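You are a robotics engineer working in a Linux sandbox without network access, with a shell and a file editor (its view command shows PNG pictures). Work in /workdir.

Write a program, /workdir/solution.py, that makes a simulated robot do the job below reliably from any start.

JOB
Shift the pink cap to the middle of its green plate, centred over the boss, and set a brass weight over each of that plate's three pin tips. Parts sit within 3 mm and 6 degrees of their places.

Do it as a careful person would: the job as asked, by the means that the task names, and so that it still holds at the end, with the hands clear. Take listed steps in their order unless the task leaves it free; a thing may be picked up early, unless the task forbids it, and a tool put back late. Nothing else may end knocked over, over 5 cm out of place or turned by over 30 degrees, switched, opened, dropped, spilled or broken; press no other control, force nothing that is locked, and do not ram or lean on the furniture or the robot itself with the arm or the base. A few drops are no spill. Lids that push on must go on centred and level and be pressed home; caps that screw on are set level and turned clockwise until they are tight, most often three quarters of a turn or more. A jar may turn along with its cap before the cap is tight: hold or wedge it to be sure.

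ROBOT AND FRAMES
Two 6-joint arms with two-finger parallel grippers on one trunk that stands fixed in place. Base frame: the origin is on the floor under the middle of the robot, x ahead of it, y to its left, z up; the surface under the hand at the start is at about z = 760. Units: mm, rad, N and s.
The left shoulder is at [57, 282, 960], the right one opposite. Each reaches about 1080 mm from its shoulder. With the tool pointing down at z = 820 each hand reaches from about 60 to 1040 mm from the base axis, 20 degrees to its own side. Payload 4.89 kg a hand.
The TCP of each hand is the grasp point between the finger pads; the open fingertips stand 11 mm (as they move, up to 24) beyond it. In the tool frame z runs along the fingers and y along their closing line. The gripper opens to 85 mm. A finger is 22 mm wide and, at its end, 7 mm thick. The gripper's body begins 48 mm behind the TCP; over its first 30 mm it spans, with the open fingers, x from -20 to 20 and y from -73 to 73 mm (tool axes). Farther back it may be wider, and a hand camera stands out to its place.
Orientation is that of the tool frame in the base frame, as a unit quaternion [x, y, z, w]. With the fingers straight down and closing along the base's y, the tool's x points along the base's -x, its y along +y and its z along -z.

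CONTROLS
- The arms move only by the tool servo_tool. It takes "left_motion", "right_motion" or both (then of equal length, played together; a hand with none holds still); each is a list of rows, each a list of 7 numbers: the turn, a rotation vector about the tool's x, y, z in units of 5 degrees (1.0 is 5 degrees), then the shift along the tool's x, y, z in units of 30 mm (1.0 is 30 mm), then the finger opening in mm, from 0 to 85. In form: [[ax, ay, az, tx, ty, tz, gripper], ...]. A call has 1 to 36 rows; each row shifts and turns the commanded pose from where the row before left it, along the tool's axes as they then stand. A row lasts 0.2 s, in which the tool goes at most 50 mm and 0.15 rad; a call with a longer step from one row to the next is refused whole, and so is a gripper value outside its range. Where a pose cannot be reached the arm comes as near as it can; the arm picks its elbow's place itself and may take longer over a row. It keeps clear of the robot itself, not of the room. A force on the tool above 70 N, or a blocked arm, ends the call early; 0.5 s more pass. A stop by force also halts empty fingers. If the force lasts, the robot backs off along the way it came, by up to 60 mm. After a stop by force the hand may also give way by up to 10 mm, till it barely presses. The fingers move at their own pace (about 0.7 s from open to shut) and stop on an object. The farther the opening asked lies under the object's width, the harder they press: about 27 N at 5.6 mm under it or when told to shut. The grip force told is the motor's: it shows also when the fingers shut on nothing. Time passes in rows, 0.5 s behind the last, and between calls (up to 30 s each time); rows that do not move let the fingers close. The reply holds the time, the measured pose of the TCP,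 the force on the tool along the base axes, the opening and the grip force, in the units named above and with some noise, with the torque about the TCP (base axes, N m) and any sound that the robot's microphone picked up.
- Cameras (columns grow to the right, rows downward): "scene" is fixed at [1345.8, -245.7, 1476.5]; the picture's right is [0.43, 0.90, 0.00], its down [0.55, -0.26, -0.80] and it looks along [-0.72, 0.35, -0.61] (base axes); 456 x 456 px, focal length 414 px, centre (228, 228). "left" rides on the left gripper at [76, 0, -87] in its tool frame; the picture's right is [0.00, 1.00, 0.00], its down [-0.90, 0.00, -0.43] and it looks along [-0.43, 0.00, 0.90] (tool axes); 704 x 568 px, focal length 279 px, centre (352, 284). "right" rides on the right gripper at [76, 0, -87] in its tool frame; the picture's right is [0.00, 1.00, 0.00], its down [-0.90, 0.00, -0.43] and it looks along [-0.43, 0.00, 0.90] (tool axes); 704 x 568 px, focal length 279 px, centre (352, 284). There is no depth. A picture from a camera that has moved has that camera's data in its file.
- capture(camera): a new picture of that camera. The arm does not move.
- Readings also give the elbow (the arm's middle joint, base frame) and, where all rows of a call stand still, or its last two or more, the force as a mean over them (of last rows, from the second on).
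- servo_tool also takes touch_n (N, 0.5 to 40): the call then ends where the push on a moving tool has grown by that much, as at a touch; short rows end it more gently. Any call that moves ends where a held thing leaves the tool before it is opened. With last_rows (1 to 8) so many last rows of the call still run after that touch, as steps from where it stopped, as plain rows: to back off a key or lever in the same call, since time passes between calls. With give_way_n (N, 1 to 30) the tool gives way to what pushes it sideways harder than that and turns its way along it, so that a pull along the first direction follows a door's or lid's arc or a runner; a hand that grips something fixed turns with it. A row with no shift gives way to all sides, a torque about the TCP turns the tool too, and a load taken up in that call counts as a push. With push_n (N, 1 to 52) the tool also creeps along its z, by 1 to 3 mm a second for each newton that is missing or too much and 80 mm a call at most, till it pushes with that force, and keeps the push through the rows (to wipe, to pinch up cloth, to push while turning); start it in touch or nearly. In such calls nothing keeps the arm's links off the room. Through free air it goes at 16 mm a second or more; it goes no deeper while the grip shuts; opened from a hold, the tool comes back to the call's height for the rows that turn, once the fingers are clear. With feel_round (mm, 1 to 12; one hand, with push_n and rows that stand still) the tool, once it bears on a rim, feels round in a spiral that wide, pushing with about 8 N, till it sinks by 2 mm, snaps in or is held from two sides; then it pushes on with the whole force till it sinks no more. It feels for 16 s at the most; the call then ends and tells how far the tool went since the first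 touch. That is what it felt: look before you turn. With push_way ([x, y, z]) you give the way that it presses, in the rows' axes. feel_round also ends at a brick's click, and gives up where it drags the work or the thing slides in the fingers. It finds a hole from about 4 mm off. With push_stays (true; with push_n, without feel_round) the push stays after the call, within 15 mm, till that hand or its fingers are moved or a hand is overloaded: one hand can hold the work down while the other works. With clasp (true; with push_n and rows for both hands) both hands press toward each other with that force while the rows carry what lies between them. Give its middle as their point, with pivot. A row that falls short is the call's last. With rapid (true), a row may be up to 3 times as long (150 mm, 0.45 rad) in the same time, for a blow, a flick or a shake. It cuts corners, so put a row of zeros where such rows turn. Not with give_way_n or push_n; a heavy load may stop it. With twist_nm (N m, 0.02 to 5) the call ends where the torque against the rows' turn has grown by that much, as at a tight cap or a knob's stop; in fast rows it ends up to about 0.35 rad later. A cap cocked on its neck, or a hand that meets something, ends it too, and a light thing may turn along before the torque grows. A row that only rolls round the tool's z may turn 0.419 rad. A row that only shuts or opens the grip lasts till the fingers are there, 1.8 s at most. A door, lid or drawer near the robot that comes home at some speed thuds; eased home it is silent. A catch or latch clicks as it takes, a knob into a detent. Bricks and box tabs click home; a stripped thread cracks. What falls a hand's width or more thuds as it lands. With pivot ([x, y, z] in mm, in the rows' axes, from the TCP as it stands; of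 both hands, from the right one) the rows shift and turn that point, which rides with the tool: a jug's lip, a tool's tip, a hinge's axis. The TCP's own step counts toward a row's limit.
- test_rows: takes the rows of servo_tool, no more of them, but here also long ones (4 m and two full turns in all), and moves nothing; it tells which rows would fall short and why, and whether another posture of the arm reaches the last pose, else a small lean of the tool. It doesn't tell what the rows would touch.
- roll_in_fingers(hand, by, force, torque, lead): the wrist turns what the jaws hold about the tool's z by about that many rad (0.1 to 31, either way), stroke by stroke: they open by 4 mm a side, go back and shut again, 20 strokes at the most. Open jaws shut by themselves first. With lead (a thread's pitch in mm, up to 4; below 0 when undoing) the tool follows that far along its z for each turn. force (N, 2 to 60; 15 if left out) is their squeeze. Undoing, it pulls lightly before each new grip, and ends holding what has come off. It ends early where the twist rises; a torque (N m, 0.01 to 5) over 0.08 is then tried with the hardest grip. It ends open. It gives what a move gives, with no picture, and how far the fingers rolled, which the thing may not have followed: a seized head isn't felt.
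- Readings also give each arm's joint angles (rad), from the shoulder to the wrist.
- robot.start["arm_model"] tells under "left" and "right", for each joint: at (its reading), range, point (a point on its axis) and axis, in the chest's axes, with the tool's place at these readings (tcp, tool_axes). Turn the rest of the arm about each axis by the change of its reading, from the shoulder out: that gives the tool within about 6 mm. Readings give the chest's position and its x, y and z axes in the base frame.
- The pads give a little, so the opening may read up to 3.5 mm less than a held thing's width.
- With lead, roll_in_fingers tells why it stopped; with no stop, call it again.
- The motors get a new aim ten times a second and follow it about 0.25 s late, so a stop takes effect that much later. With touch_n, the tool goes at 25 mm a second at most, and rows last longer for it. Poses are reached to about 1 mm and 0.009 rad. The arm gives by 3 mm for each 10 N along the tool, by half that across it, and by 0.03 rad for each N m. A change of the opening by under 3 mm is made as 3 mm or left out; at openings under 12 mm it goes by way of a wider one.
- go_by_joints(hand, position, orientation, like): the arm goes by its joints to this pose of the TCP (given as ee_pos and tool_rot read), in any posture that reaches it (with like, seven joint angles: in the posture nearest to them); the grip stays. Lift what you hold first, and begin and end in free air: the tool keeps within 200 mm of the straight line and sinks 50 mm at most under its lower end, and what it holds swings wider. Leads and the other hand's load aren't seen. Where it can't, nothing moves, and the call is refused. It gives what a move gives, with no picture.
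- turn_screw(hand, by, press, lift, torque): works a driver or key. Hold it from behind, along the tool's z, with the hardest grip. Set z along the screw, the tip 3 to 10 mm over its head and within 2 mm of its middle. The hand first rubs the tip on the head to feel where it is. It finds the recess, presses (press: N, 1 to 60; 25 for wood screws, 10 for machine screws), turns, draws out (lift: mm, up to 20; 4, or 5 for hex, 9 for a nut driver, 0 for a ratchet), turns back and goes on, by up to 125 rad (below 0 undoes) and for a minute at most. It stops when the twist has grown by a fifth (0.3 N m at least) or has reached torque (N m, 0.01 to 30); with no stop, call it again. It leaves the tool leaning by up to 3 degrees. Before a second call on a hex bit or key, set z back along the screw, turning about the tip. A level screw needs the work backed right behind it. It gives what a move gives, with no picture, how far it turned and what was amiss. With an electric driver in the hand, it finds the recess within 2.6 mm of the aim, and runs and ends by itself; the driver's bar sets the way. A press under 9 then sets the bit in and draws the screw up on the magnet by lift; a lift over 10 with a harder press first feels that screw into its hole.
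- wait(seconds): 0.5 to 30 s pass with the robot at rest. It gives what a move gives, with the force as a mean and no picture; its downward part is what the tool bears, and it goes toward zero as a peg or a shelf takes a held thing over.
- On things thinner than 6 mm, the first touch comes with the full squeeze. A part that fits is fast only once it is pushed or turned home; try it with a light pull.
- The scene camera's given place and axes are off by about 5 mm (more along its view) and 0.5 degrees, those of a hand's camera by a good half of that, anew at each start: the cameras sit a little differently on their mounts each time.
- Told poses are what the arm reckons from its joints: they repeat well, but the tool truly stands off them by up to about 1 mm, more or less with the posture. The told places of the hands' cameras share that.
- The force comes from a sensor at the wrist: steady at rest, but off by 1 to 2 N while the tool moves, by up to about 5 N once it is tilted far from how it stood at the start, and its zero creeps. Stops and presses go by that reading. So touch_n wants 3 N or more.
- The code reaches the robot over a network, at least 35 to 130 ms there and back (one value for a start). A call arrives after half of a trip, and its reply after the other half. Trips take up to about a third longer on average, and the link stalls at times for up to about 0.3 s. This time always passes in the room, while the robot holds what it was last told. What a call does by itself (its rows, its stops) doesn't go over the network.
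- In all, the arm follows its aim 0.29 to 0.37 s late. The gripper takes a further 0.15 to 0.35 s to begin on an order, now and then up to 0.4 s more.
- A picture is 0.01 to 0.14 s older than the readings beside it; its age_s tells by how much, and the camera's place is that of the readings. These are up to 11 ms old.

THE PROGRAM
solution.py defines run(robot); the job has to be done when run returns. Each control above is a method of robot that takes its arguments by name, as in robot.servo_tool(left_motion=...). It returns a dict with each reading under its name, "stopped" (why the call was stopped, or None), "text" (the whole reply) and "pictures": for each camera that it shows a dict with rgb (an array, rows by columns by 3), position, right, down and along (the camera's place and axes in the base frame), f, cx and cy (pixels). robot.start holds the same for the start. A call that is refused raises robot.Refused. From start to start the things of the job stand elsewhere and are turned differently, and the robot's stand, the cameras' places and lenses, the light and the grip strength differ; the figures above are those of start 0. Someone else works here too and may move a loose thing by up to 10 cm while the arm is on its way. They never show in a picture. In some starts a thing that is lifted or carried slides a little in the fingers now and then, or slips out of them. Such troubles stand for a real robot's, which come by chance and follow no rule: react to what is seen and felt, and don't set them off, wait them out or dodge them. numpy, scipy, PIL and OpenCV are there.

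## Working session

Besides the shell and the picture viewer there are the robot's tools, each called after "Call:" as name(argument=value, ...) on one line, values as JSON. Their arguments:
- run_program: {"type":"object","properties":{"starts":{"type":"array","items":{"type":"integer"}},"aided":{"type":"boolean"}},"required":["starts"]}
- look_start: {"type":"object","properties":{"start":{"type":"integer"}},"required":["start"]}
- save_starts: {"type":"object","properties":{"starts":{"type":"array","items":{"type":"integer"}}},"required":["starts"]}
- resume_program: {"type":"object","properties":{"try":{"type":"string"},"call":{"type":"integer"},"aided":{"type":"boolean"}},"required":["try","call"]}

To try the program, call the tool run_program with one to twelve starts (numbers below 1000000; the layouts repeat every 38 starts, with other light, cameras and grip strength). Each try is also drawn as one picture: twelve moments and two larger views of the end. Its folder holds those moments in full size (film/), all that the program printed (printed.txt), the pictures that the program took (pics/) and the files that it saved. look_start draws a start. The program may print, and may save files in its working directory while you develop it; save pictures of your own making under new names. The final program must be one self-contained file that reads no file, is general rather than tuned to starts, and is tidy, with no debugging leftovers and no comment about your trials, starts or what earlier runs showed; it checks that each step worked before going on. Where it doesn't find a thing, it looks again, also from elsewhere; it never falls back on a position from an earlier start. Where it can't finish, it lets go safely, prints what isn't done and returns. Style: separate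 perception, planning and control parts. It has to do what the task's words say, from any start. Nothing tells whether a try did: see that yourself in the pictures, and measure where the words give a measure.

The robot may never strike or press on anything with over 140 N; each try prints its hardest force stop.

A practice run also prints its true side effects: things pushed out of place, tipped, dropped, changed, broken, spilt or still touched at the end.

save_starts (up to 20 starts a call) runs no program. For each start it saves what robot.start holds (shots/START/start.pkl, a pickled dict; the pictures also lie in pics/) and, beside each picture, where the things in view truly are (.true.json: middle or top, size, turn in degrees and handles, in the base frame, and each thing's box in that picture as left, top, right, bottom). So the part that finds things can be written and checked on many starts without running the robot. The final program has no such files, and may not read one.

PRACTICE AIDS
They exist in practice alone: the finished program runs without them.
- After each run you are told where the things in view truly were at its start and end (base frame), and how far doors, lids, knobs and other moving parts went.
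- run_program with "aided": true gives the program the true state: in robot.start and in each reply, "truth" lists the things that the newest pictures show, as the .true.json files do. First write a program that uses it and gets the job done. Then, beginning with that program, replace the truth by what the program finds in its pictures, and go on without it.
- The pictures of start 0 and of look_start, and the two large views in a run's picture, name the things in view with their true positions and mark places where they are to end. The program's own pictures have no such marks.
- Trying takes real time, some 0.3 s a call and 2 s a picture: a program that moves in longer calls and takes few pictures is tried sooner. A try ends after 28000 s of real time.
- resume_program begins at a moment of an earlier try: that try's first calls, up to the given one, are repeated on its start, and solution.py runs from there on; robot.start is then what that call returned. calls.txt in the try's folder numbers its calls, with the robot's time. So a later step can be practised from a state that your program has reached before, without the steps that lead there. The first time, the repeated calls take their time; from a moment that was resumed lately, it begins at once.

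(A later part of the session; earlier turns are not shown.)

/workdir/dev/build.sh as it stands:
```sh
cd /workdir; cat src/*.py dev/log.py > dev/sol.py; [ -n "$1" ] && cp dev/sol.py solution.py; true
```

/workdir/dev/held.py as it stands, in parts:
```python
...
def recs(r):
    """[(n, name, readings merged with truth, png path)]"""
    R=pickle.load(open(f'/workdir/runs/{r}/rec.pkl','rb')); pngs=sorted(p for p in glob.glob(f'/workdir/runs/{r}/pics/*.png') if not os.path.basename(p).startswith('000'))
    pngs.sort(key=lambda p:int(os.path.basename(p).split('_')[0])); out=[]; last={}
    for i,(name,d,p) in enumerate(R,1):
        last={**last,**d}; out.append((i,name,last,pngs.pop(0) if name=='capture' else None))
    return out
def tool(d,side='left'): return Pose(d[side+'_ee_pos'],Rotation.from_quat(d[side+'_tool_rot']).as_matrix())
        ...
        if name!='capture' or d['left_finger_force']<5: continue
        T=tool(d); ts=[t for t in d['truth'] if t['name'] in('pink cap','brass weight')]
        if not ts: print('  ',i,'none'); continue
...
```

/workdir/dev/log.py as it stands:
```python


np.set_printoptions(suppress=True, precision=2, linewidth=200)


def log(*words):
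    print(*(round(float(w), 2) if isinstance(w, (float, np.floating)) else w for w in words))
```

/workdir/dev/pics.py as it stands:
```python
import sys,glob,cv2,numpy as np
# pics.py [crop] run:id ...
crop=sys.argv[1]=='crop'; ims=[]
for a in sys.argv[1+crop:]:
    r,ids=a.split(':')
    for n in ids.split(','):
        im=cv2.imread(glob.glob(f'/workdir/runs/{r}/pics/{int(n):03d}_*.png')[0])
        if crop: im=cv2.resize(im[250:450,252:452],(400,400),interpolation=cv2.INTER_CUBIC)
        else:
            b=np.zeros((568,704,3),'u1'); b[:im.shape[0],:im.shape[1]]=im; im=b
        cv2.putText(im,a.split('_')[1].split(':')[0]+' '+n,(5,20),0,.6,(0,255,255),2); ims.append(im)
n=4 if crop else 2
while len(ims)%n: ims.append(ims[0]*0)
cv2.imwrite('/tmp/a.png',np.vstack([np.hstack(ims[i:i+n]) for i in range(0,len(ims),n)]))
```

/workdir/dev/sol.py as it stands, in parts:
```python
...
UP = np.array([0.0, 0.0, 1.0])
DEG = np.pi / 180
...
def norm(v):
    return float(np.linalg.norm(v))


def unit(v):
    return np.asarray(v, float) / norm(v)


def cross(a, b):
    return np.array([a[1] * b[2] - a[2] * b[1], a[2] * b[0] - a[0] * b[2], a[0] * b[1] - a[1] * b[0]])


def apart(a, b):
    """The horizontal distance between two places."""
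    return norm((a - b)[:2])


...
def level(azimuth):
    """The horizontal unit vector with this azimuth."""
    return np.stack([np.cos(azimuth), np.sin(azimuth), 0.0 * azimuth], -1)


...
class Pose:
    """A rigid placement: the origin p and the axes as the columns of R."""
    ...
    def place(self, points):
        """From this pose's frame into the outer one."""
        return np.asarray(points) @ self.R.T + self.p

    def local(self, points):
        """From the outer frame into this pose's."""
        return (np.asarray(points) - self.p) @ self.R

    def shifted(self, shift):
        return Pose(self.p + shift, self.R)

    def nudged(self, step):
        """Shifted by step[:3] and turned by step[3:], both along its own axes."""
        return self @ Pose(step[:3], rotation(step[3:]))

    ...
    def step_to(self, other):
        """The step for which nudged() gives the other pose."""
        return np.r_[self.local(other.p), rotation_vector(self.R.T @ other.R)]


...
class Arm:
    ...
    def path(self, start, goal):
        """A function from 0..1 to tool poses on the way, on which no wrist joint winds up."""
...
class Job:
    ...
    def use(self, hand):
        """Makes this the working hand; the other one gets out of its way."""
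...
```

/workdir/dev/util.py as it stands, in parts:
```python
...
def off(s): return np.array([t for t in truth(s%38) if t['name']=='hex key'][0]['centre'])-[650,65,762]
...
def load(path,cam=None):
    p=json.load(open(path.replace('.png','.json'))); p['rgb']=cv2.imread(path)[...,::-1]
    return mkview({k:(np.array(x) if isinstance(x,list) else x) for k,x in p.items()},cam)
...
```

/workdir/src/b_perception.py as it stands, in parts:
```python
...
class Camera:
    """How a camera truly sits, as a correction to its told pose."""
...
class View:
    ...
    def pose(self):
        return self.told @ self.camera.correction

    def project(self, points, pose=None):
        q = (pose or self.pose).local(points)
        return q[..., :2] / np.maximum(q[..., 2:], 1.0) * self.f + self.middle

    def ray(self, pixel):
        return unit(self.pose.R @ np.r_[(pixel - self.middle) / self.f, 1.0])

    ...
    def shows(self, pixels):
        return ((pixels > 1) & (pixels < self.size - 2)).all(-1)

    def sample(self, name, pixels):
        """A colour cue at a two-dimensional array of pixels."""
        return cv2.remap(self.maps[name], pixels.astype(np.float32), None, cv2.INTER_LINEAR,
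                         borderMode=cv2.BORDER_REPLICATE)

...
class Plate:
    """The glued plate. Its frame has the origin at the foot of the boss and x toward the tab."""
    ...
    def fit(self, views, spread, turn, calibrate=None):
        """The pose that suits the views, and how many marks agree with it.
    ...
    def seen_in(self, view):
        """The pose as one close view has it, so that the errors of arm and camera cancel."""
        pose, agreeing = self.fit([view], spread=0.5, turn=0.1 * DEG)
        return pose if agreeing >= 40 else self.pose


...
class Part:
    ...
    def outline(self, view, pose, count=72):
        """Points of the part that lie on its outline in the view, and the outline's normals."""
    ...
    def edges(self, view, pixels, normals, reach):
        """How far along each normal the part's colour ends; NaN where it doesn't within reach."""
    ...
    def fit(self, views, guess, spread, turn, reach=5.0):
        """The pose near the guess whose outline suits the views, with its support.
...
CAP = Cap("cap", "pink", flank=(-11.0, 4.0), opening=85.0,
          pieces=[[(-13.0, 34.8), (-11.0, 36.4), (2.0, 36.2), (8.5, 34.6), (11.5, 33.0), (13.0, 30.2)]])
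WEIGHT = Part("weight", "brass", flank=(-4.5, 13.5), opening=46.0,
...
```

View /tmp/a.png

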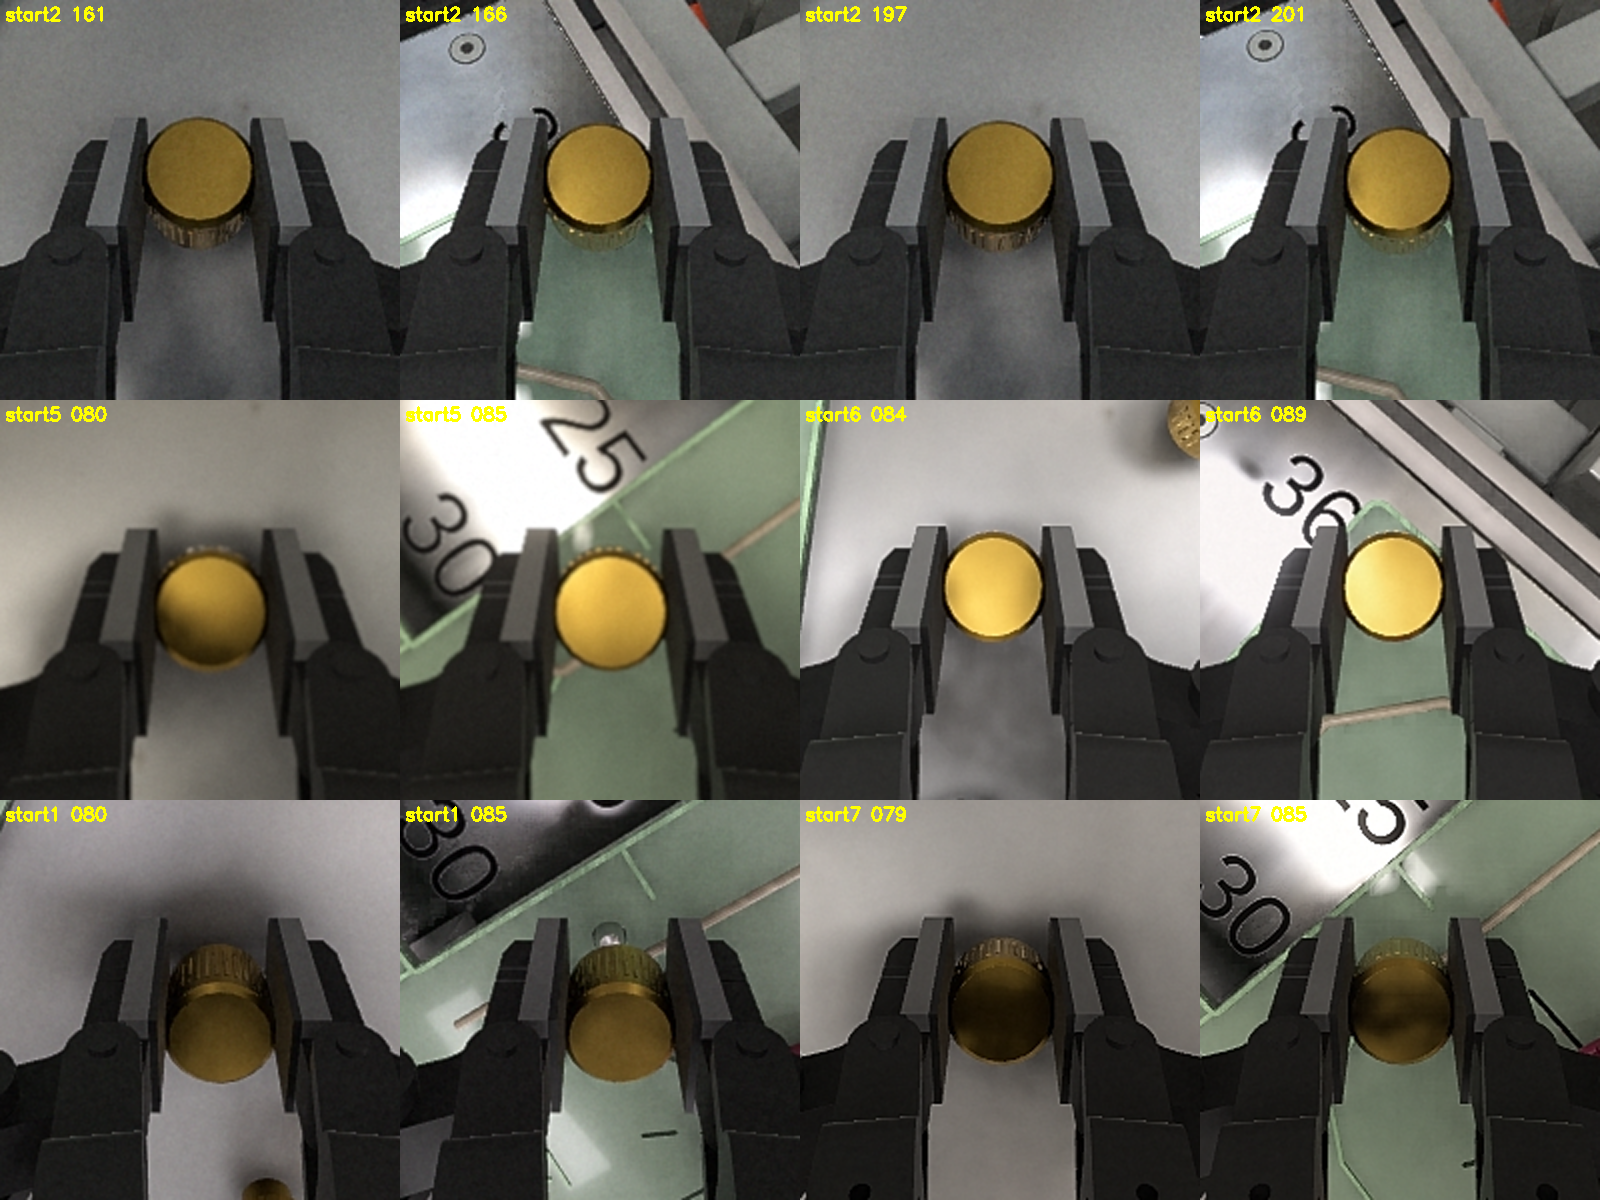

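```bash
cd /workdir/dev; cat > ds.py <<'EOF'
from held import *
def dataset(r):
    s=int(r.split('start')[1]); R=recs(r); cam=Camera(); caps=[(d,png) for i,n,d,png in R if n=='capture']
    k=[i for i,(d,png) in enumerate(caps) if 'scene' in png][0]
    V=[]
    for d,png in caps:
        if 'left' not in os.path.basename(png): continue
        v=load(png,cam); v.d=d; v.name=r[4:]+':'+os.path.basename(png)[:3]; v.tool=tool(d); V.append(v)
    pl=Plate(Pose(np.array([981.5,224.5,802])+off(s))); pl.pose=pl.fit(V[k:k+4],8,3*DEG,calibrate=cam)[0]
    for v in V: v.plate=pl
    return V
def held_views(V,name):
    out=[]
    for v in V:
        if v.d['left_finger_force']<5: continue
        ts=[t for t in v.d['truth'] if t['name']==name and norm(v.tool.p-t['centre'])<30]
        if ts: v.true=np.array(ts[0]['centre']); v.tilt=ts[0]['tilt']; out.append(v)
    return out
RUNS=['009_start%d'%s for s in (0,1,2,5,6,7)]
EOF
cat > t10.py <<'EOF'
from ds import *
ALL=[v for r in RUNS for v in dataset(r)]
W=held_views(ALL,'brass weight')
# radial colour/gradient profiles about the top face, to get the geometry
def rims_points(view,pose,rims,n=48):
    c=level(np.arange(n)*2*np.pi/n); P=[];T=[];K=[]
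    eye=pose.local(view.pose.p)
    for k,(z,r,slopes) in enumerate(rims):
        p=c*r+UP*z; sight=eye-p; sight/=np.linalg.norm(sight,axis=1)[:,None]
        vis=np.max([((c*np.cos(a*DEG)+UP*np.sin(a*DEG))*sight).sum(1) for a in slopes],0)>0.05
        P.append(p[vis]); T.append(np.cross(UP,c)[vis]); K+= [k]*vis.sum()
    return np.concatenate(P),np.concatenate(T),np.array(K)
def refine(view,pose,rims,spans,n=13,passes=(1,0.25)):
    for share in passes:
        P,T,K=rims_points(view,pose,rims)
        at=view.project(pose.place(P)); way=view.project(pose.place(P+0.1*T))-at; N=way[:,::-1]*[1,-1]/np.linalg.norm(way,axis=1)[:,None]
        across=np.arange(-60,61)*0.25
        prof=view.sample('rgb',at[:,None]+across[:,None]*N[:,None])
        g=np.linalg.norm(gaussian_filter1d(prof,2.0,axis=1,order=1),axis=2)*4
        lum=gaussian_filter1d(prof.max(2),6.0,axis=1)+25
        g=g/lum; g=g/(g+0.15)
        J=np.stack([((view.project(pose.nudged(e*1e-3).place(P))-at)*N).sum(1)/1e-3 for e in np.eye(6)])
        grid=np.stack(np.meshgrid(*[np.linspace(-s,s,n)*share if s else [0.] for s in spans],indexing='ij'),-1).reshape(-1,6)
        idx=np.clip(np.rint(grid@J*4).astype(int)+60,0,120)
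        sc=g[np.arange(len(P)),idx].mean(1); b=sc.argmax(); pose=pose.nudged(grid[b])
    return pose,sc[b]
def frame(v):
    y=v.tool.R[:,1]; x=unit(cross(y,UP)); return Pose(v.true,np.column_stack([x,cross(UP,x),UP]))
def rims(a=10.8,zb=13.7,b=11.9,zc=-5.5): return [(15,a,(90,45)),(zb,b,(45,0)),(zc,b,(0,))]
if __name__=='__main__':
    for v in W:
        f=frame(v); p,sc=refine(v,f,rims(),(3,1.5,5,0,0,0),passes=(1,.3,.1)); p2,sc2=refine(v,f,rims(),(3,1.,5,0,.15,0),passes=(1,.3,.1),n=11)
        print(v.name,round(np.degrees(np.arcsin(v.tool.R[2,0]))),f.local(p.p),round(sc,2),'|',f.local(p2.p),round(np.degrees(f.step_to(p2)[4]),1),round(sc2,2),'| tool',v.tool.local(p.p))
EOF
python t10.py
```

```text
bash:  2691 Killed                     python t10.py
```

```bash
cd /workdir/dev; free -g | head -2; cat > ds.py <<'EOF'
from held import *
class Shot:
    def __init__(s,png,cam,d,name): s.png,s.cam,s.d,s.name,s.tool=png,cam,d,name,tool(d)
    def view(s):
        v=load(s.png,s.cam); v.__dict__.update({k:x for k,x in s.__dict__.items()}); return v
def dataset(r):
    s=int(r.split('start')[1]); R=recs(r); cam=Camera(); caps=[(d,png) for i,n,d,png in R if n=='capture']
    k=[i for i,(d,png) in enumerate(caps) if 'scene' in png][0]
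    V=[Shot(png,cam,d,r[4:]+':'+os.path.basename(png)[:3]) for d,png in caps if 'left' in os.path.basename(png)]
    pl=Plate(Pose(np.array([981.5,224.5,802])+off(s))); pl.pose=pl.fit([v.view() for v in V[k:k+4]],8,3*DEG,calibrate=cam)[0]
    for v in V: v.plate=pl
    return V
def held_views(V,name):
    out=[]
    for v in V:
        if v.d['left_finger_force']<5: continue
        ts=[t for t in v.d['truth'] if t['name']==name and norm(v.tool.p-t['centre'])<30]
        if ts: v.true=np.array(ts[0]['centre']); v.tilt=ts[0]['tilt']; out.append(v.view())
    return out
RUNS=['009_start%d'%s for s in (0,1,2,5,6,7)]
EOF
python t10.py
```

```text
               total        used        free      shared  buff/cache   available
Mem:               3           0           3           0           0           3
start0:113 50 [1.45 0.07 0.67] 0.57 | [-3.4   0.28 -6.26] 11.5 0.61 | tool [-8.59  0.21 19.99]
start0:115 50 [1.3  0.32 2.  ] 0.59 | [-0.66  0.22 -2.55] 5.8 0.62 | tool [-7.27  0.62 18.87]
start0:118 50 [ 0.7   0.85 -2.75] 0.56 | [-0.11  0.78 -2.75] 3.4 0.58 | tool [-12.01   0.17  23.83]
start0:138 40 [-0.75 -0.35  0.75] 0.58 | [-1.21 -0.34  1.  ] 1.9 0.58 | tool [-6.67 -0.31 19.81]
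start0:140 40 [-0.25 -0.25  0.08] 0.61 | [ 0.78 -0.26 -0.09] -4.1 0.61 | tool [-6.9  -0.25 20.74]
start0:144 40 [1.2 0.6 0.5] 0.64 | [0.59 0.66 0.55] 2.6 0.64 | tool [-8.01 -0.23 19.25]
start0:163 0 [ 0.9  -0.    1.42] 0.51 | [0.78 0.02 1.4 ] 1.0 0.51 | tool [-0.02  0.25 16.89]
start0:165 0 [ 1.6  -0.02  0.75] 0.51 | [ 1.52 -0.06  0.71] 0.3 0.51 | tool [-0.85  0.26 17.65]
start0:167 0 [ 1.5  -0.5   0.25] 0.51 | [ 2.05 -0.62 -1.  ] 0.7 0.51 | tool [-0.66 -0.12 17.35]
start1:054 15 [ 0.6  -0.02 -0.92] 0.61 | [-0.31 -0.02 -0.1 ] 2.1 0.62 | tool [-7.94 -0.71 17.87]
start1:056 15 [-0.05  0.05  0.92] 0.64 | [-0.17  0.06  0.6 ] 1.0 0.64 | tool [-6.93 -0.54 16.45]
start1:059 15 [-0.3  -0.73  0.75] 0.62 | [-0.18 -0.7   0.4 ] 0.3 0.62 | tool [-6.62 -1.25 15.59]
start1:080 10 [-0.6  -0.8   1.33] 0.61 | [-0.78 -0.76  1.5 ] 0.0 0.61 | tool [-9.15 -1.14 15.93]
start1:083 10 [ 0.1  -0.78  0.67] 0.63 | [ 0.36 -0.74  0.1 ] 0.7 0.63 | tool [-9.55 -1.28 16.03]
start1:085 10 [-0.4  -0.87  0.92] 0.63 | [-0.36 -0.94  1.1 ] -0.7 0.63 | tool [-9.57 -1.39 16.11]
start1:111 0 [-0.95 -0.1   1.92] 0.62 | [-0.75 -0.1   1.71] -0.0 0.62 | tool [ 0.59 -0.51 16.28]
start1:113 0 [-0.55 -0.1   1.25] 0.61 | [-0.6  -0.06  1.  ] 0.7 0.62 | tool [ 0.58 -0.98 16.75]
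start1:115 0 [-0.3  -0.85  0.92] 0.63 | [-0.48 -0.86  1.1 ] 0.2 0.64 | tool [ 0.29 -1.36 16.69]
start2:131 55 [ 1.8  -0.32  1.42] 0.67 | [ 2.04 -0.32  1.1 ] -1.4 0.67 | tool [-7.87  0.39 17.84]
start2:145 55 [1.3  0.68 1.75] 0.67 | [1.2  0.74 1.1 ] -0.7 0.68 | tool [-7.14  0.6  18.79]
start2:147 55 [1.55 0.2  1.08] 0.69 | [1.68 0.18 1.1 ] -0.3 0.69 | tool [-7.56  0.79 19.51]
start2:161 55 [1.   0.68 1.08] 0.66 | [1.08 0.72 0.7 ] -0.9 0.67 | tool [-7.24  0.5  18.8 ]
start2:163 55 [1.15 1.   0.67] 0.69 | [1.5 1.  1.8] -1.0 0.7 | tool [-7.15  0.73 18.6 ]
start2:166 55 [ 1.4  -1.47  0.67] 0.69 | [-1.48 -1.36 -2.33] 7.7 0.68 | tool [-9.35  0.11 20.01]
start2:170 55 [ 0.85 -1.03  0.25] 0.69 | [ 0.78 -1.04  0.5 ] 0.9 0.7 | tool [-9.98 -0.1  20.25]
start2:174 55 [ 1.15 -1.15 -0.25] 0.69 | [ 1.08 -1.18 -0.2 ] 0.2 0.69 | tool [-9.98 -0.18 20.39]
start2:179 54 [ 0.65 -1.13  0.08] 0.68 | [ 0.72 -1.16  0.1 ] -0.2 0.68 | tool [-9.68 -0.06 20.7 ]
start2:197 55 [ 0.9 -0.2  0.5] 0.67 | [ 1.2  -0.18  0.9 ] -0.9 0.67 | tool [-8.06  0.71 18.76]
start2:199 55 [ 1.45 -0.17 -0.25] 0.7 | [ 1.45 -0.22 -0.31] -0.2 0.7 | tool [-8.49  0.41 18.92]
start2:201 54 [ 0.8  -1.35  0.5 ] 0.68 | [-2.92 -1.14 -3.  ] 10.8 0.69 | tool [-10.48  -0.13  20.22]
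start2:206 55 [ 0.6  -1.95  0.33] 0.68 | [-3.19 -1.4  -3.77] 10.3 0.66 | tool [-10.76  -0.83  20.23]
start2:210 55 [ 1.   -1.37  1.  ] 0.68 | [-2.8  -1.18 -3.01] 10.7 0.69 | tool [-10.32  -0.04  19.71]
start2:214 54 [ 0.5  -1.53  0.42] 0.68 | [-2.54 -1.26 -2.55] 8.9 0.68 | tool [-10.6   -0.23  20.3 ]
start5:054 45 [ 0.05 -0.65  0.42] 0.63 | [ 0.08 -0.7   0.28] -0.0 0.63 | tool [-7.4  -1.21 19.85]
start5:056 45 [ 0.05 -0.55 -0.08] 0.65 | [ 0.39 -0.54  0.09] -1.4 0.64 | tool [-7.7  -1.23 20.26]
start5:059 45 [-0.15 -1.42  0.17] 0.66 | [-0.98 -1.38 -0.31] 3.3 0.66 | tool [-6.43 -1.34 20.23]
start5:080 30 [ 0.1  -0.8   0.58] 0.57 | [ 3.68 -0.86 -4.45] -9.6 0.59 | tool [-7.33 -1.32 18.88]
start5:083 30 [ 0.1 -0.5  0. ] 0.62 | [ 0.12 -0.44 -0.13] -0.0 0.61 | tool [-7.52 -0.94 19.33]
start5:085 30 [ 0.4  -1.35 -0.58] 0.64 | [ 2.04 -1.18 -1.94] -6.2 0.66 | tool [-6.74 -1.63 19.77]
start6:054 35 [ 0.4  -1.73 -0.67] 0.72 | [-0.32 -1.4  -3.03] 3.4 0.69 | tool [-6.84 -1.06 20.68]
start6:069 35 [ 0.2  -1.    0.08] 0.73 | [-0.71 -0.98  0.11] 3.6 0.73 | tool [-6.62 -1.14 21.39]
start6:084 35 [ 0.35 -1.3   0.25] 0.73 | [-0.4  -1.3  -0.28] 3.4 0.73 | tool [-6.62 -1.37 21.07]
start6:086 35 [ 0.35 -1.28 -0.17] 0.75 | [ 0.28 -1.3  -0.11] 0.5 0.75 | tool [-6.8  -1.45 21.34]
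start6:089 35 [ 0.35 -2.1  -0.25] 0.73 | [ 0.23 -1.4  -0.01] 0.2 0.6 | tool [-6.52 -1.7  21.27]
start6:114 20 [ 2.   -1.95 -1.92] 0.6 | [-0.01 -1.3   3.15] -3.6 0.55 | tool [-10.66  -1.65  17.09]
start6:116 20 [ 2.3  -1.78 -2.75] 0.59 | [ 1.16 -1.4  -0.5 ] 1.7 0.57 | tool [-11.28  -1.23  17.12]
start6:118 21 [-0.05 -2.1   1.08] 0.55 | [-1.32 -1.4   4.78] -3.6 0.49 | tool [-7.85 -1.85 14.48]
start6:138 0 [ 1.15 -1.22  0.83] 0.61 | [ 1.02 -1.24  0.9 ] 0.2 0.62 | tool [-0.38 -1.24 17.37]
start6:141 0 [ 0.7  -0.9   0.17] 0.6 | [ 0.54 -0.9   0.4 ] 0.0 0.61 | tool [-0.64 -1.37 18.03]
start6:143 1 [ 1.05 -1.95  0.58] 0.65 | [-1.13 -1.4   2.41] 3.1 0.57 | tool [-0.67 -2.06 18.31]
start7:053 25 [-0.   -0.8   1.25] 0.66 | [ 0.63 -0.8   0.81] -2.2 0.69 | tool [-2.34 -0.82 19.92]
start7:055 25 [-0.25 -1.42  1.5 ] 0.67 | [ 1.97 -1.38 -1.09] -7.2 0.68 | tool [-2.45 -0.84 19.92]
start7:058 25 [ 0.4  -1.42  2.08] 0.66 | [ 0.52 -1.36  0.54] -0.0 0.66 | tool [-1.95 -1.09 19.45]
start7:079 20 [ 0.3  -0.4  -0.33] 0.56 | [ 0.3 -0.4 -0.8] 1.7 0.57 | tool [-8.5  -0.34 17.7 ]
start7:082 20 [ 0.5  -0.43 -0.83] 0.59 | [ 0.12 -0.4  -0.2 ] 0.9 0.59 | tool [-8.8  -0.43 17.38]
start7:085 20 [ 0.6  -0.88  0.92] 0.54 | [ 0.78 -0.8   0.6 ] 0.0 0.55 | tool [-7.84 -1.11 16.38]
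start7:110 0 [-0.65 -1.35  1.75] 0.63 | [-0.6 -1.4  1.5] 0.9 0.63 | tool [-0.35 -0.67 15.85]
start7:112 0 [-0.25 -0.75  1.33] 0.64 | [-0.24 -0.8   1.2 ] 0.5 0.64 | tool [-0.7  -0.37 15.86]
start7:115 0 [ 0.4  -0.83  1.33] 0.66 | [ 0.12 -0.72  1.19] 1.4 0.67 | tool [-0.99 -0.71 16.16]
```

```bash
cd /workdir; python dev/pics.py crop 009_start6:114,118 009_start0:113,118,026,031 009_start2:027,032 009_start5:027,032 009_start6:027,032
```

```text
(no output)
```

View /tmp/a.png

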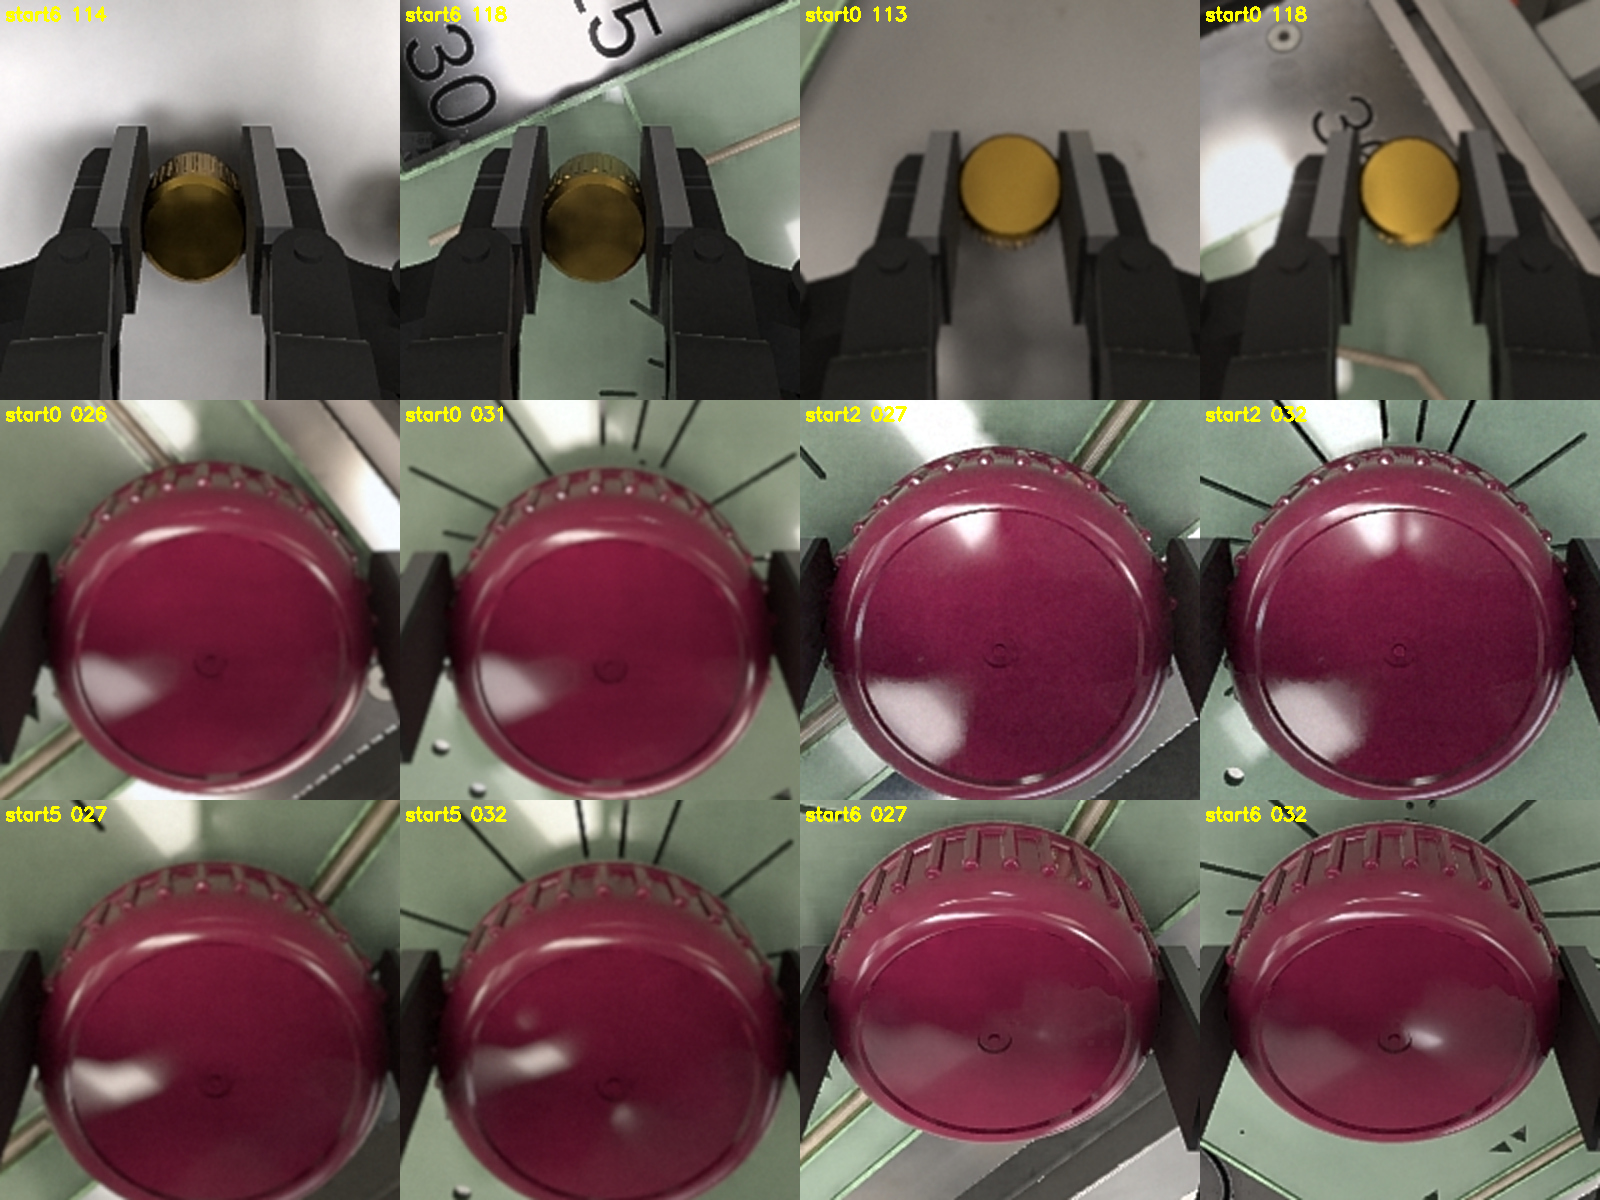

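```bash
cd /workdir/dev; cat > t11.py <<'EOF'
from ds import *
ALL=[v for r in RUNS for v in dataset(r)]
def creasemap(name,rs,zs,maxd):
    acc=np.zeros((len(zs),len(rs))); cnt=acc+1e-9; n=0; sil=acc*0; silc=acc+1e-9
    c=level(np.arange(72)*np.pi/36); T=np.cross(UP,c)
    for s in ALL:
        ts=[t for t in s.d['truth'] if t['name']==name and t['tilt']<=0 and norm(s.tool.place([76,0,-87])-t['centre'])<maxd]
        if not ts: continue
        v=s.view(); rgb=v.maps['rgb']; gx=cv2.Sobel(rgb,-1,1,0,ksize=3)/8; gy=cv2.Sobel(rgb,-1,0,1,ksize=3)/8; v.maps['gx']=gx; v.maps['gy']=gy; v.maps['lum']=cv2.GaussianBlur(rgb.max(2),(0,0),1.5)+25
        for t in ts:
            ctr=np.array(t['centre']); n+=1
            P=ctr+(rs[None,:,None,None]*c+zs[:,None,None,None]*UP).reshape(-1,72,3)
            at=v.project(P); way=v.project(P+0.1*T)-at; N=way[...,::-1]*[1,-1]/np.linalg.norm(way,axis=-1)[...,None]
            g=np.linalg.norm(v.sample('gx',at)*N[...,:1]+v.sample('gy',at)*N[...,1:],axis=-1)/v.sample('lum',at); g=g/(g+.15)
            sight=v.pose.p-P; sight/=np.linalg.norm(sight,axis=-1)[...,None]; f=(sight*c).sum(-1)
            ok=v.shows(at)&(at[...,1]<400)
            acc+=((g*(f>0.1)*ok).sum(1)).reshape(acc.shape); cnt+=((f>0.1)*ok).sum(1).reshape(acc.shape)
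            sil+=((g*(f<-0.1)*ok).sum(1)).reshape(acc.shape); silc+=((f<-0.1)*ok).sum(1).reshape(acc.shape)
    print(name,n); return acc/cnt,sil/silc
import matplotlib; matplotlib.use('Agg'); import matplotlib.pyplot as plt
fig,ax=plt.subplots(1,4,figsize=(18,8))
for k,(name,rs,zs,d) in enumerate([('pink cap',np.arange(20,42,.25),np.arange(-18,18,.25),210),('brass weight',np.arange(3,17,.25),np.arange(-19,19,.25),150)]):
    for j,m in enumerate(creasemap(name,rs,zs,d)):
        a=ax[2*k+j]; a.imshow(m,origin='lower',extent=(rs[0],rs[-1],zs[0],zs[-1])); a.set_xticks(np.arange(rs[0],rs[-1],2)); a.set_yticks(np.arange(zs[0],zs[-1],2)); a.grid(alpha=.3)
plt.tight_layout(); plt.savefig('/tmp/a.png',dpi=85)
EOF
python t11.py
```

```text
Traceback (most recent call last):
  File "/workdir/dev/t11.py", line 20, in <module>
    import matplotlib; matplotlib.use('Agg'); import matplotlib.pyplot as plt
    ^^^^^^^^^^^^^^^^^
ModuleNotFoundError: No module named 'matplotlib'
```

View /tmp/a.png

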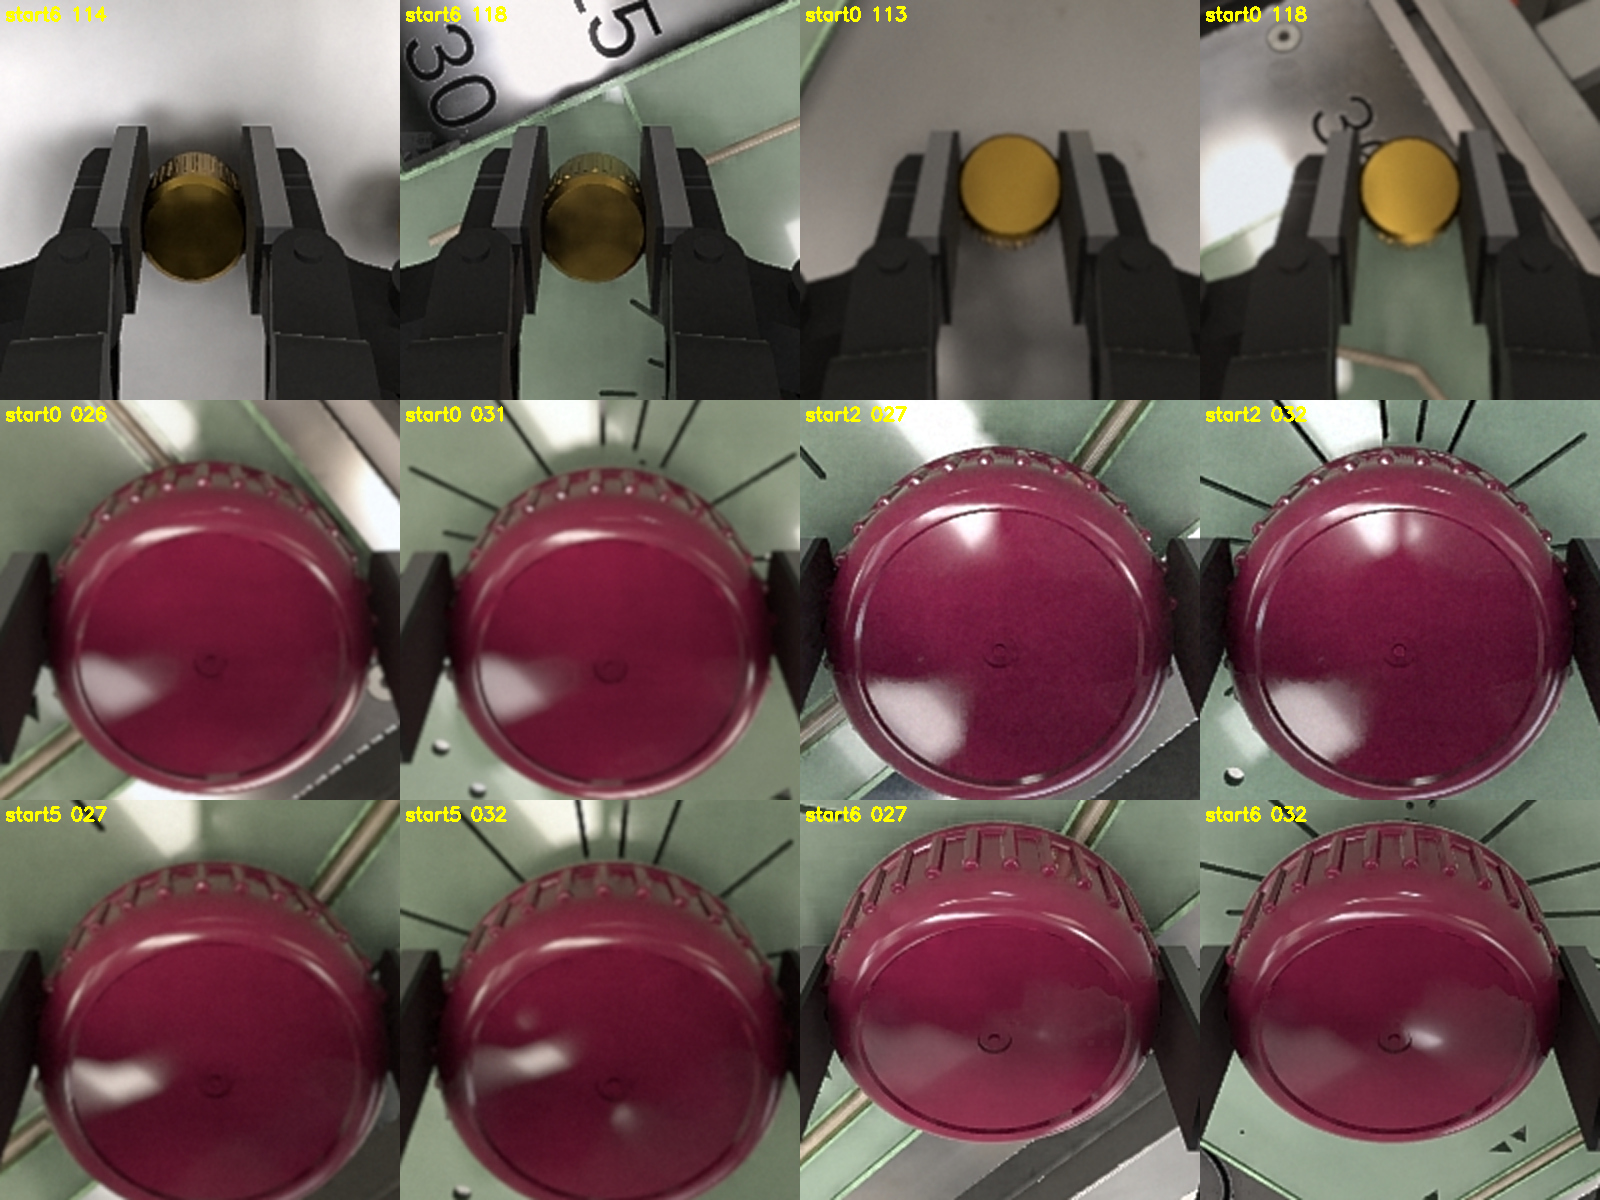

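```bash
cd /workdir/dev; cat > t11.py <<'EOF'
from ds import *
ALL=[v for r in RUNS for v in dataset(r)]
# For each outline point: the sight slope in the (r,z) plane and the tangent line's offset -> support function of the profile
rows=[]
for s in ALL:
    ts=[t for t in s.d['truth'] if t['name']=='pink cap' and t['tilt']<=0 and norm(s.tool.place([76,0,-87])-t['centre'])<230]
    if not ts: continue
    v=s.view(); t=ts[0]; pl=s.plate; true=Pose(np.array([981.5,224.5,802])+off(int(s.name[5])))
    seen=pl.seen_in(v); c=np.array(t['centre']); 
    if apart(c,true.p)<10: c=c+(seen.p-true.p)*[1,1,0]
    pose=Pose(c); P,N=CAP.outline(v,pose,144); at=v.project(pose.place(P)); k=v.f/norm(c-v.pose.p)
    gp=CAP.edges(v,at,N,3*k)
    across=np.arange(-40,41)*0.25; prof=v.sample('rgb',at[:,None]+across[:,None]*N[:,None])
    g=np.linalg.norm(gaussian_filter1d(prof,2.0,axis=1,order=1),axis=2); g[:,abs(across)>3*k]=0; gg=across[g.argmax(1)]
    # outward normal of the tangent plane
    for p,a,n,x1,x2,ok in zip(P,at,N,gp,gg,v.shows(at)):
        if not ok or not np.isfinite(x1): continue
        r0=v.ray(a); t_=v.ray(a+n[::-1]*[1,-1]); m=unit(cross(r0,t_)); m*=np.sign(m@(v.ray(a+n)-r0))
        h=lambda x: m@(v.ray(a+n*x)*norm(pose.place(p)-v.pose.p)+v.pose.p-c)
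        rows.append((np.degrees(np.arcsin(m[2])),h(0),h(x1),h(x2),s.d['left_finger_force']>5))
rows=np.array(rows); np.save('/tmp/rows.npy',rows)
for e in range(-70,75,7):
    r=rows[(abs(rows[:,0]-e)<3.5)]
    if len(r)>20: print(e,len(r),'model %.2f colour %+.2f (%.2f) grad %+.2f (%.2f)'%(np.median(r[:,1]),np.median(r[:,2]-r[:,1]),np.subtract(*np.percentile(r[:,2]-r[:,1],[84,16]))/2,np.median(r[:,3]-r[:,1]),np.subtract(*np.percentile(r[:,3]-r[:,1],[84,16]))/2))
EOF
python t11.py
```

```text
-42 45 model 34.80 colour +0.19 (0.57) grad -0.12 (0.77)
-35 72 model 35.76 colour +0.08 (0.63) grad -0.24 (0.85)
-28 56 model 37.18 colour -0.30 (0.63) grad -0.46 (0.66)
-21 164 model 37.89 colour +0.75 (0.76) grad +0.73 (0.92)
-14 504 model 37.83 colour +0.44 (0.53) grad +0.36 (0.84)
-7 856 model 37.40 colour +0.01 (0.59) grad -0.33 (1.23)
0 1365 model 36.23 colour -0.31 (0.92) grad -0.76 (1.22)
7 725 model 36.08 colour -0.73 (1.03) grad -0.66 (1.31)
14 668 model 35.55 colour -0.42 (0.91) grad -0.66 (1.26)
21 755 model 35.21 colour -0.51 (0.62) grad -0.73 (1.33)
28 1205 model 34.43 colour -0.46 (0.56) grad -0.62 (1.08)
35 906 model 33.49 colour -0.55 (0.61) grad -0.84 (0.90)
42 237 model 32.52 colour -0.95 (0.91) grad -1.40 (0.97)
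49 122 model 29.80 colour -0.99 (0.59) grad -1.30 (1.20)
56 66 model 27.81 colour -0.68 (0.53) grad -0.82 (0.51)
```

```bash
cd /workdir/dev; cat > t12.py <<'EOF'
import numpy as np
from scipy.optimize import least_squares
rows=np.load('/tmp/rows.npy'); e=np.radians(rows[:,0])
zs=np.array([-13,-11.8,2,7,11,13.]); r0=np.array([34.8,36.4,36.2,35,33.2,30.2])
def h(r): return (r[:,None]*np.cos(e)+zs[:,None]*np.sin(e)).max(0)
for sel,name in ((rows[:,4]>=0,'all'),(rows[:,4]==1,'held'),(rows[:,4]==0,'free')):
    f=least_squares(lambda r:np.r_[(h(r)-rows[:,2])[sel],0.5*(r-r0)],r0,loss='soft_l1',f_scale=.5); print(name,f.x.round(2))
    print('   ',[(a,round(np.median((rows[:,2]-h(f.x))[sel&(abs(rows[:,0]-a)<3.5)]),2)) for a in range(-42,60,7) if (sel&(abs(rows[:,0]-a)<3.5)).sum()>15])
EOF
python t12.py | sed 's/np.float64//g'
```

```text
all [34.8  36.2  35.17 34.59 32.56 28.95]
    [(-42, (-0.16)), (-35, (-0.33)), (-28, (-0.59)), (-21, (0.57)), (-14, (0.36)), (-7, (-0.01)), (0, (-0.15)), (7, (0.1)), (14, (-0.07)), (21, (-0.06)), (28, (0.09)), (35, (0.01)), (42, (-0.37)), (49, (-0.39)), (56, (-0.08))]
held [34.8  36.03 35.44 34.85 32.64 29.31]
    [(-42, (-0.03)), (-35, (-0.19)), (-28, (-0.45)), (-21, (0.7)), (-14, (0.41)), (-7, (0.02)), (0, (-0.04)), (7, (-0.1)), (14, (0.64)), (21, (-0.25)), (28, (0.13)), (35, (0.15)), (42, (-0.56)), (49, (-0.44)), (56, (-0.12))]
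free [34.8  36.29 35.14 34.55 32.46 30.2 ]
    [(-21, (0.58)), (-14, (0.27)), (-7, (-0.0)), (0, (-0.18)), (7, (0.08)), (14, (-0.11)), (21, (-0.04)), (28, (0.12)), (35, (-0.22)), (42, (0.51))]
```

```bash
cd /workdir; sed -i 's/pieces=\[\[(-13.0, 34.8), (-11.0, 36.4), (2.0, 36.2), (8.5, 34.6), (11.5, 33.0), (13.0, 30.2)\]\]/pieces=[[(-13.0, 35.0), (-12.0, 36.4), (2.0, 35.3), (7.0, 34.6), (11.0, 32.5), (13.0, 29.0)]]/' src/b_perception.py; sh dev/build.sh; cd dev; cat > t13.py <<'EOF'
from ds import *
from t10 import refine,frame
ALL=[v for r in RUNS for v in dataset(r)]
for v in held_views(ALL,'pink cap'):
    f=frame(v); true=Pose(np.array([981.5,224.5,802])+off(int(v.name[5]))); d=(v.plate.seen_in(v).p-true.p)*[1,1,0]
    f=f.shifted(d)
    a=CAP.fit([v],f.nudged([1,1,0,0,0,0]),(3,3,0.3),0.002); b=CAP.fit([v],f.nudged([1,1,1,0,0,0]),3,0.002); c=CAP.fit([v],f.nudged([1,1,1,0,0,0]),3,(0.002,0.05))
    g=refine(v,f,[(13,27.3,(90,))],(3,3,0,0,0,0),passes=(1,.3,.1))
    print(v.name,round(np.degrees(np.arcsin(v.tool.R[2,0]))),v.tilt,f.local(a.pose.p)[:2],round(a.score,2),f.local(b.pose.p),f.local(c.pose.p),round(np.degrees(f.step_to(c.pose)[4]),1),'groove',f.local(g[0].p)[:2],round(g[1],2))
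EOF
sed -i 's/^ALL=.*/ALL=[v for r in RUNS for v in dataset(r)] if __name__=="__main__" else []/' t10.py; python t13.py
```

```text
start0:026 15 0 [ 0.11 -0.06] 0.6 [ 0.18 -0.04 -0.31] [ 0.23 -0.03 -0.3 ] 0.1 groove [0.8 1. ] 0.44
start0:029 15 0 [ 0.28 -0.19] 0.61 [ 0.32 -0.2  -0.26] [ 0.48 -0.13 -0.18] 0.8 groove [0.7 0.2] 0.44
start0:031 15 0 [ 0.41 -0.15] 0.58 [ 0.57 -0.2  -0.64] [ 0.57 -0.19 -0.55] 0.4 groove [0.5  0.15] 0.45
start0:057 15 0 [-0.01 -0.99] 0.63 [ 0.03 -0.99 -0.24] [ 0.16 -1.03 -0.32] 0.6 groove [0.75 0.6 ] 0.44
start0:060 15 0 [ 0.07 -0.91] 0.58 [-0.03 -0.87  0.46] [ 0.08 -0.92  0.6 ] 1.4 groove [ 0.65 -0.75] 0.44
start0:062 15 0 [ 0.05 -0.73] 0.61 [-0.07 -0.73  0.5 ] [ 0.04 -0.75  0.6 ] 1.0 groove [ 0.6 -0.5] 0.44
start0:088 15 0 [-0.27 -0.79] 0.68 [-0.23 -0.81 -0.25] [-0.22 -0.81 -0.23] 0.1 groove [ 0.1  -0.45] 0.42
start0:090 15 0 [ 0.43 -0.05] 0.57 [ 0.5  -0.05 -0.3 ] [ 0.61 -0.12 -0.24] 1.1 groove [1.25 1.55] 0.44
start0:093 16 1 [ 0.27 -0.06] 0.61 [ 0.31 -0.1  -0.17] [ 0.51 -0.15  0.  ] 1.6 groove [1.55 0.5 ] 0.43
start1:026 0 0 [ 1.19 -0.56] 0.69 [ 1.12 -0.59  0.3 ] [ 1.16 -0.58  0.19] -0.4 groove [0.7 0.7] 0.47
start1:029 0 0 [ 1.21 -0.61] 0.62 [ 1.14 -0.6   0.47] [ 1.12 -0.57  0.46] -0.2 groove [ 2.2 -0.8] 0.47
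start1:032 0 0 [ 0.22 -0.93] 0.68 [ 0.72 -1.13 -1.26] [ 0.72 -1.13 -1.32] -0.2 groove [-0.35  0.45] 0.46
start2:027 20 0 [ 0.27 -0.78] 0.62 [ 0.2  -0.79  0.4 ] [ 0.24 -0.78  0.5 ] 0.3 groove [ 0.8 -0.6] 0.59
start2:029 20 0 [ 0.48 -1.15] 0.65 [ 0.24 -1.11  0.95] [ 0.23 -1.11  0.95] -0.1 groove [ 1.15 -1.05] 0.61
start2:032 20 0 [-0.18 -0.33] 0.62 [-0.45 -0.17  1.06] [-0.36 -0.15  1.1 ] 0.5 groove [ 0.5 -0. ] 0.59
start2:059 20 0 [ 0.41 -0.7 ] 0.64 [ 0.4  -0.79  0.01] [ 0.55 -0.88  0.02] 1.1 groove [ 0.9  -0.65] 0.57
start2:061 20 0 [ 0.54 -0.38] 0.58 [ 0.3  -0.23  1.19] [ 0.59 -0.33  1.15] 1.8 groove [ 1.15 -0.35] 0.6
start2:077 20 0 [-0.07 -0.59] 0.63 [-0.08 -0.52  0.18] [ 0.03 -0.65  0.05] 0.9 groove [ 0.4  -0.35] 0.59
start2:079 20 0 [ 0.06 -0.24] 0.6 [-0.11 -0.18  0.6 ] [ 0.26 -0.25  0.48] 1.6 groove [ 0.55 -0.15] 0.61
start2:081 20 0 [ 0.54 -0.72] 0.67 [ 0.4  -0.69  0.53] [ 0.65 -0.68  0.52] 1.2 groove [ 1.1  -0.55] 0.59
start2:107 20 0 [ 0.31 -1.38] 0.63 [ 0.24 -1.33  0.33] [ 0.57 -1.21  0.48] 2.0 groove [ 0.9  -1.05] 0.58
start2:109 20 0 [ 0.46 -0.98] 0.6 [ 0.17 -0.9   0.96] [ 0.54 -0.88  1.07] 1.9 groove [ 0.95 -0.9 ] 0.6
start2:111 20 0 [ 0.24 -0.53] 0.63 [ 0.18 -0.51  0.26] [ 0.14 -0.53  0.37] -0.0 groove [ 0.7  -0.35] 0.59
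start5:027 15 2 [ 0.16 -1.42] 0.76 [ 0.17 -1.34 -0.33] [ 0.18 -1.41 -0.44] -0.2 groove [ 1.  -0.7] 0.41
start5:029 15 2 [ 0.94 -0.73] 0.74 [ 0.88 -0.7   0.12] [ 0.86 -0.77 -0.11] -1.0 groove [ 1.85 -0.05] 0.42
start5:032 15 4 [-0.56 -0.35] 0.76 [-0.42 -0.35 -0.57] [-0.05 -0.37 -0.21] 2.7 groove [-0.25 -0.3 ] 0.41
start6:027 0 1 [ 0.89 -0.37] 0.75 [ 0.89 -0.39 -0.22] [ 0.87 -0.35 -0.06] 0.5 groove [0.1 1.2] 0.5
start6:029 0 1 [ 0.77 -0.54] 0.7 [ 0.71 -0.5   0.3 ] [ 0.7  -0.54  0.33] 0.3 groove [0.  0.9] 0.48
start6:032 0 1 [-0.37 -0.91] 0.78 [-0.31 -0.92 -0.36] [-0.27 -0.95 -0.2 ] 0.7 groove [-1.05  0.75] 0.49
start7:027 0 2 [ 0.67 -0.04] 0.7 [ 0.59 -0.03  0.38] [0.4  0.12 0.94] 1.2 groove [-0.5   0.25] 0.46
start7:029 0 2 [ 0.57 -0.45] 0.72 [ 0.55 -0.45 -0.  ] [ 0.44 -0.23  0.63] 1.5 groove [1.   0.75] 0.47
start7:031 0 2 [ 0.63 -0.21] 0.7 [ 0.49 -0.16  0.51] [ 0.48 -0.16  0.55] -0.0 groove [1.55 1.45] 0.45
```

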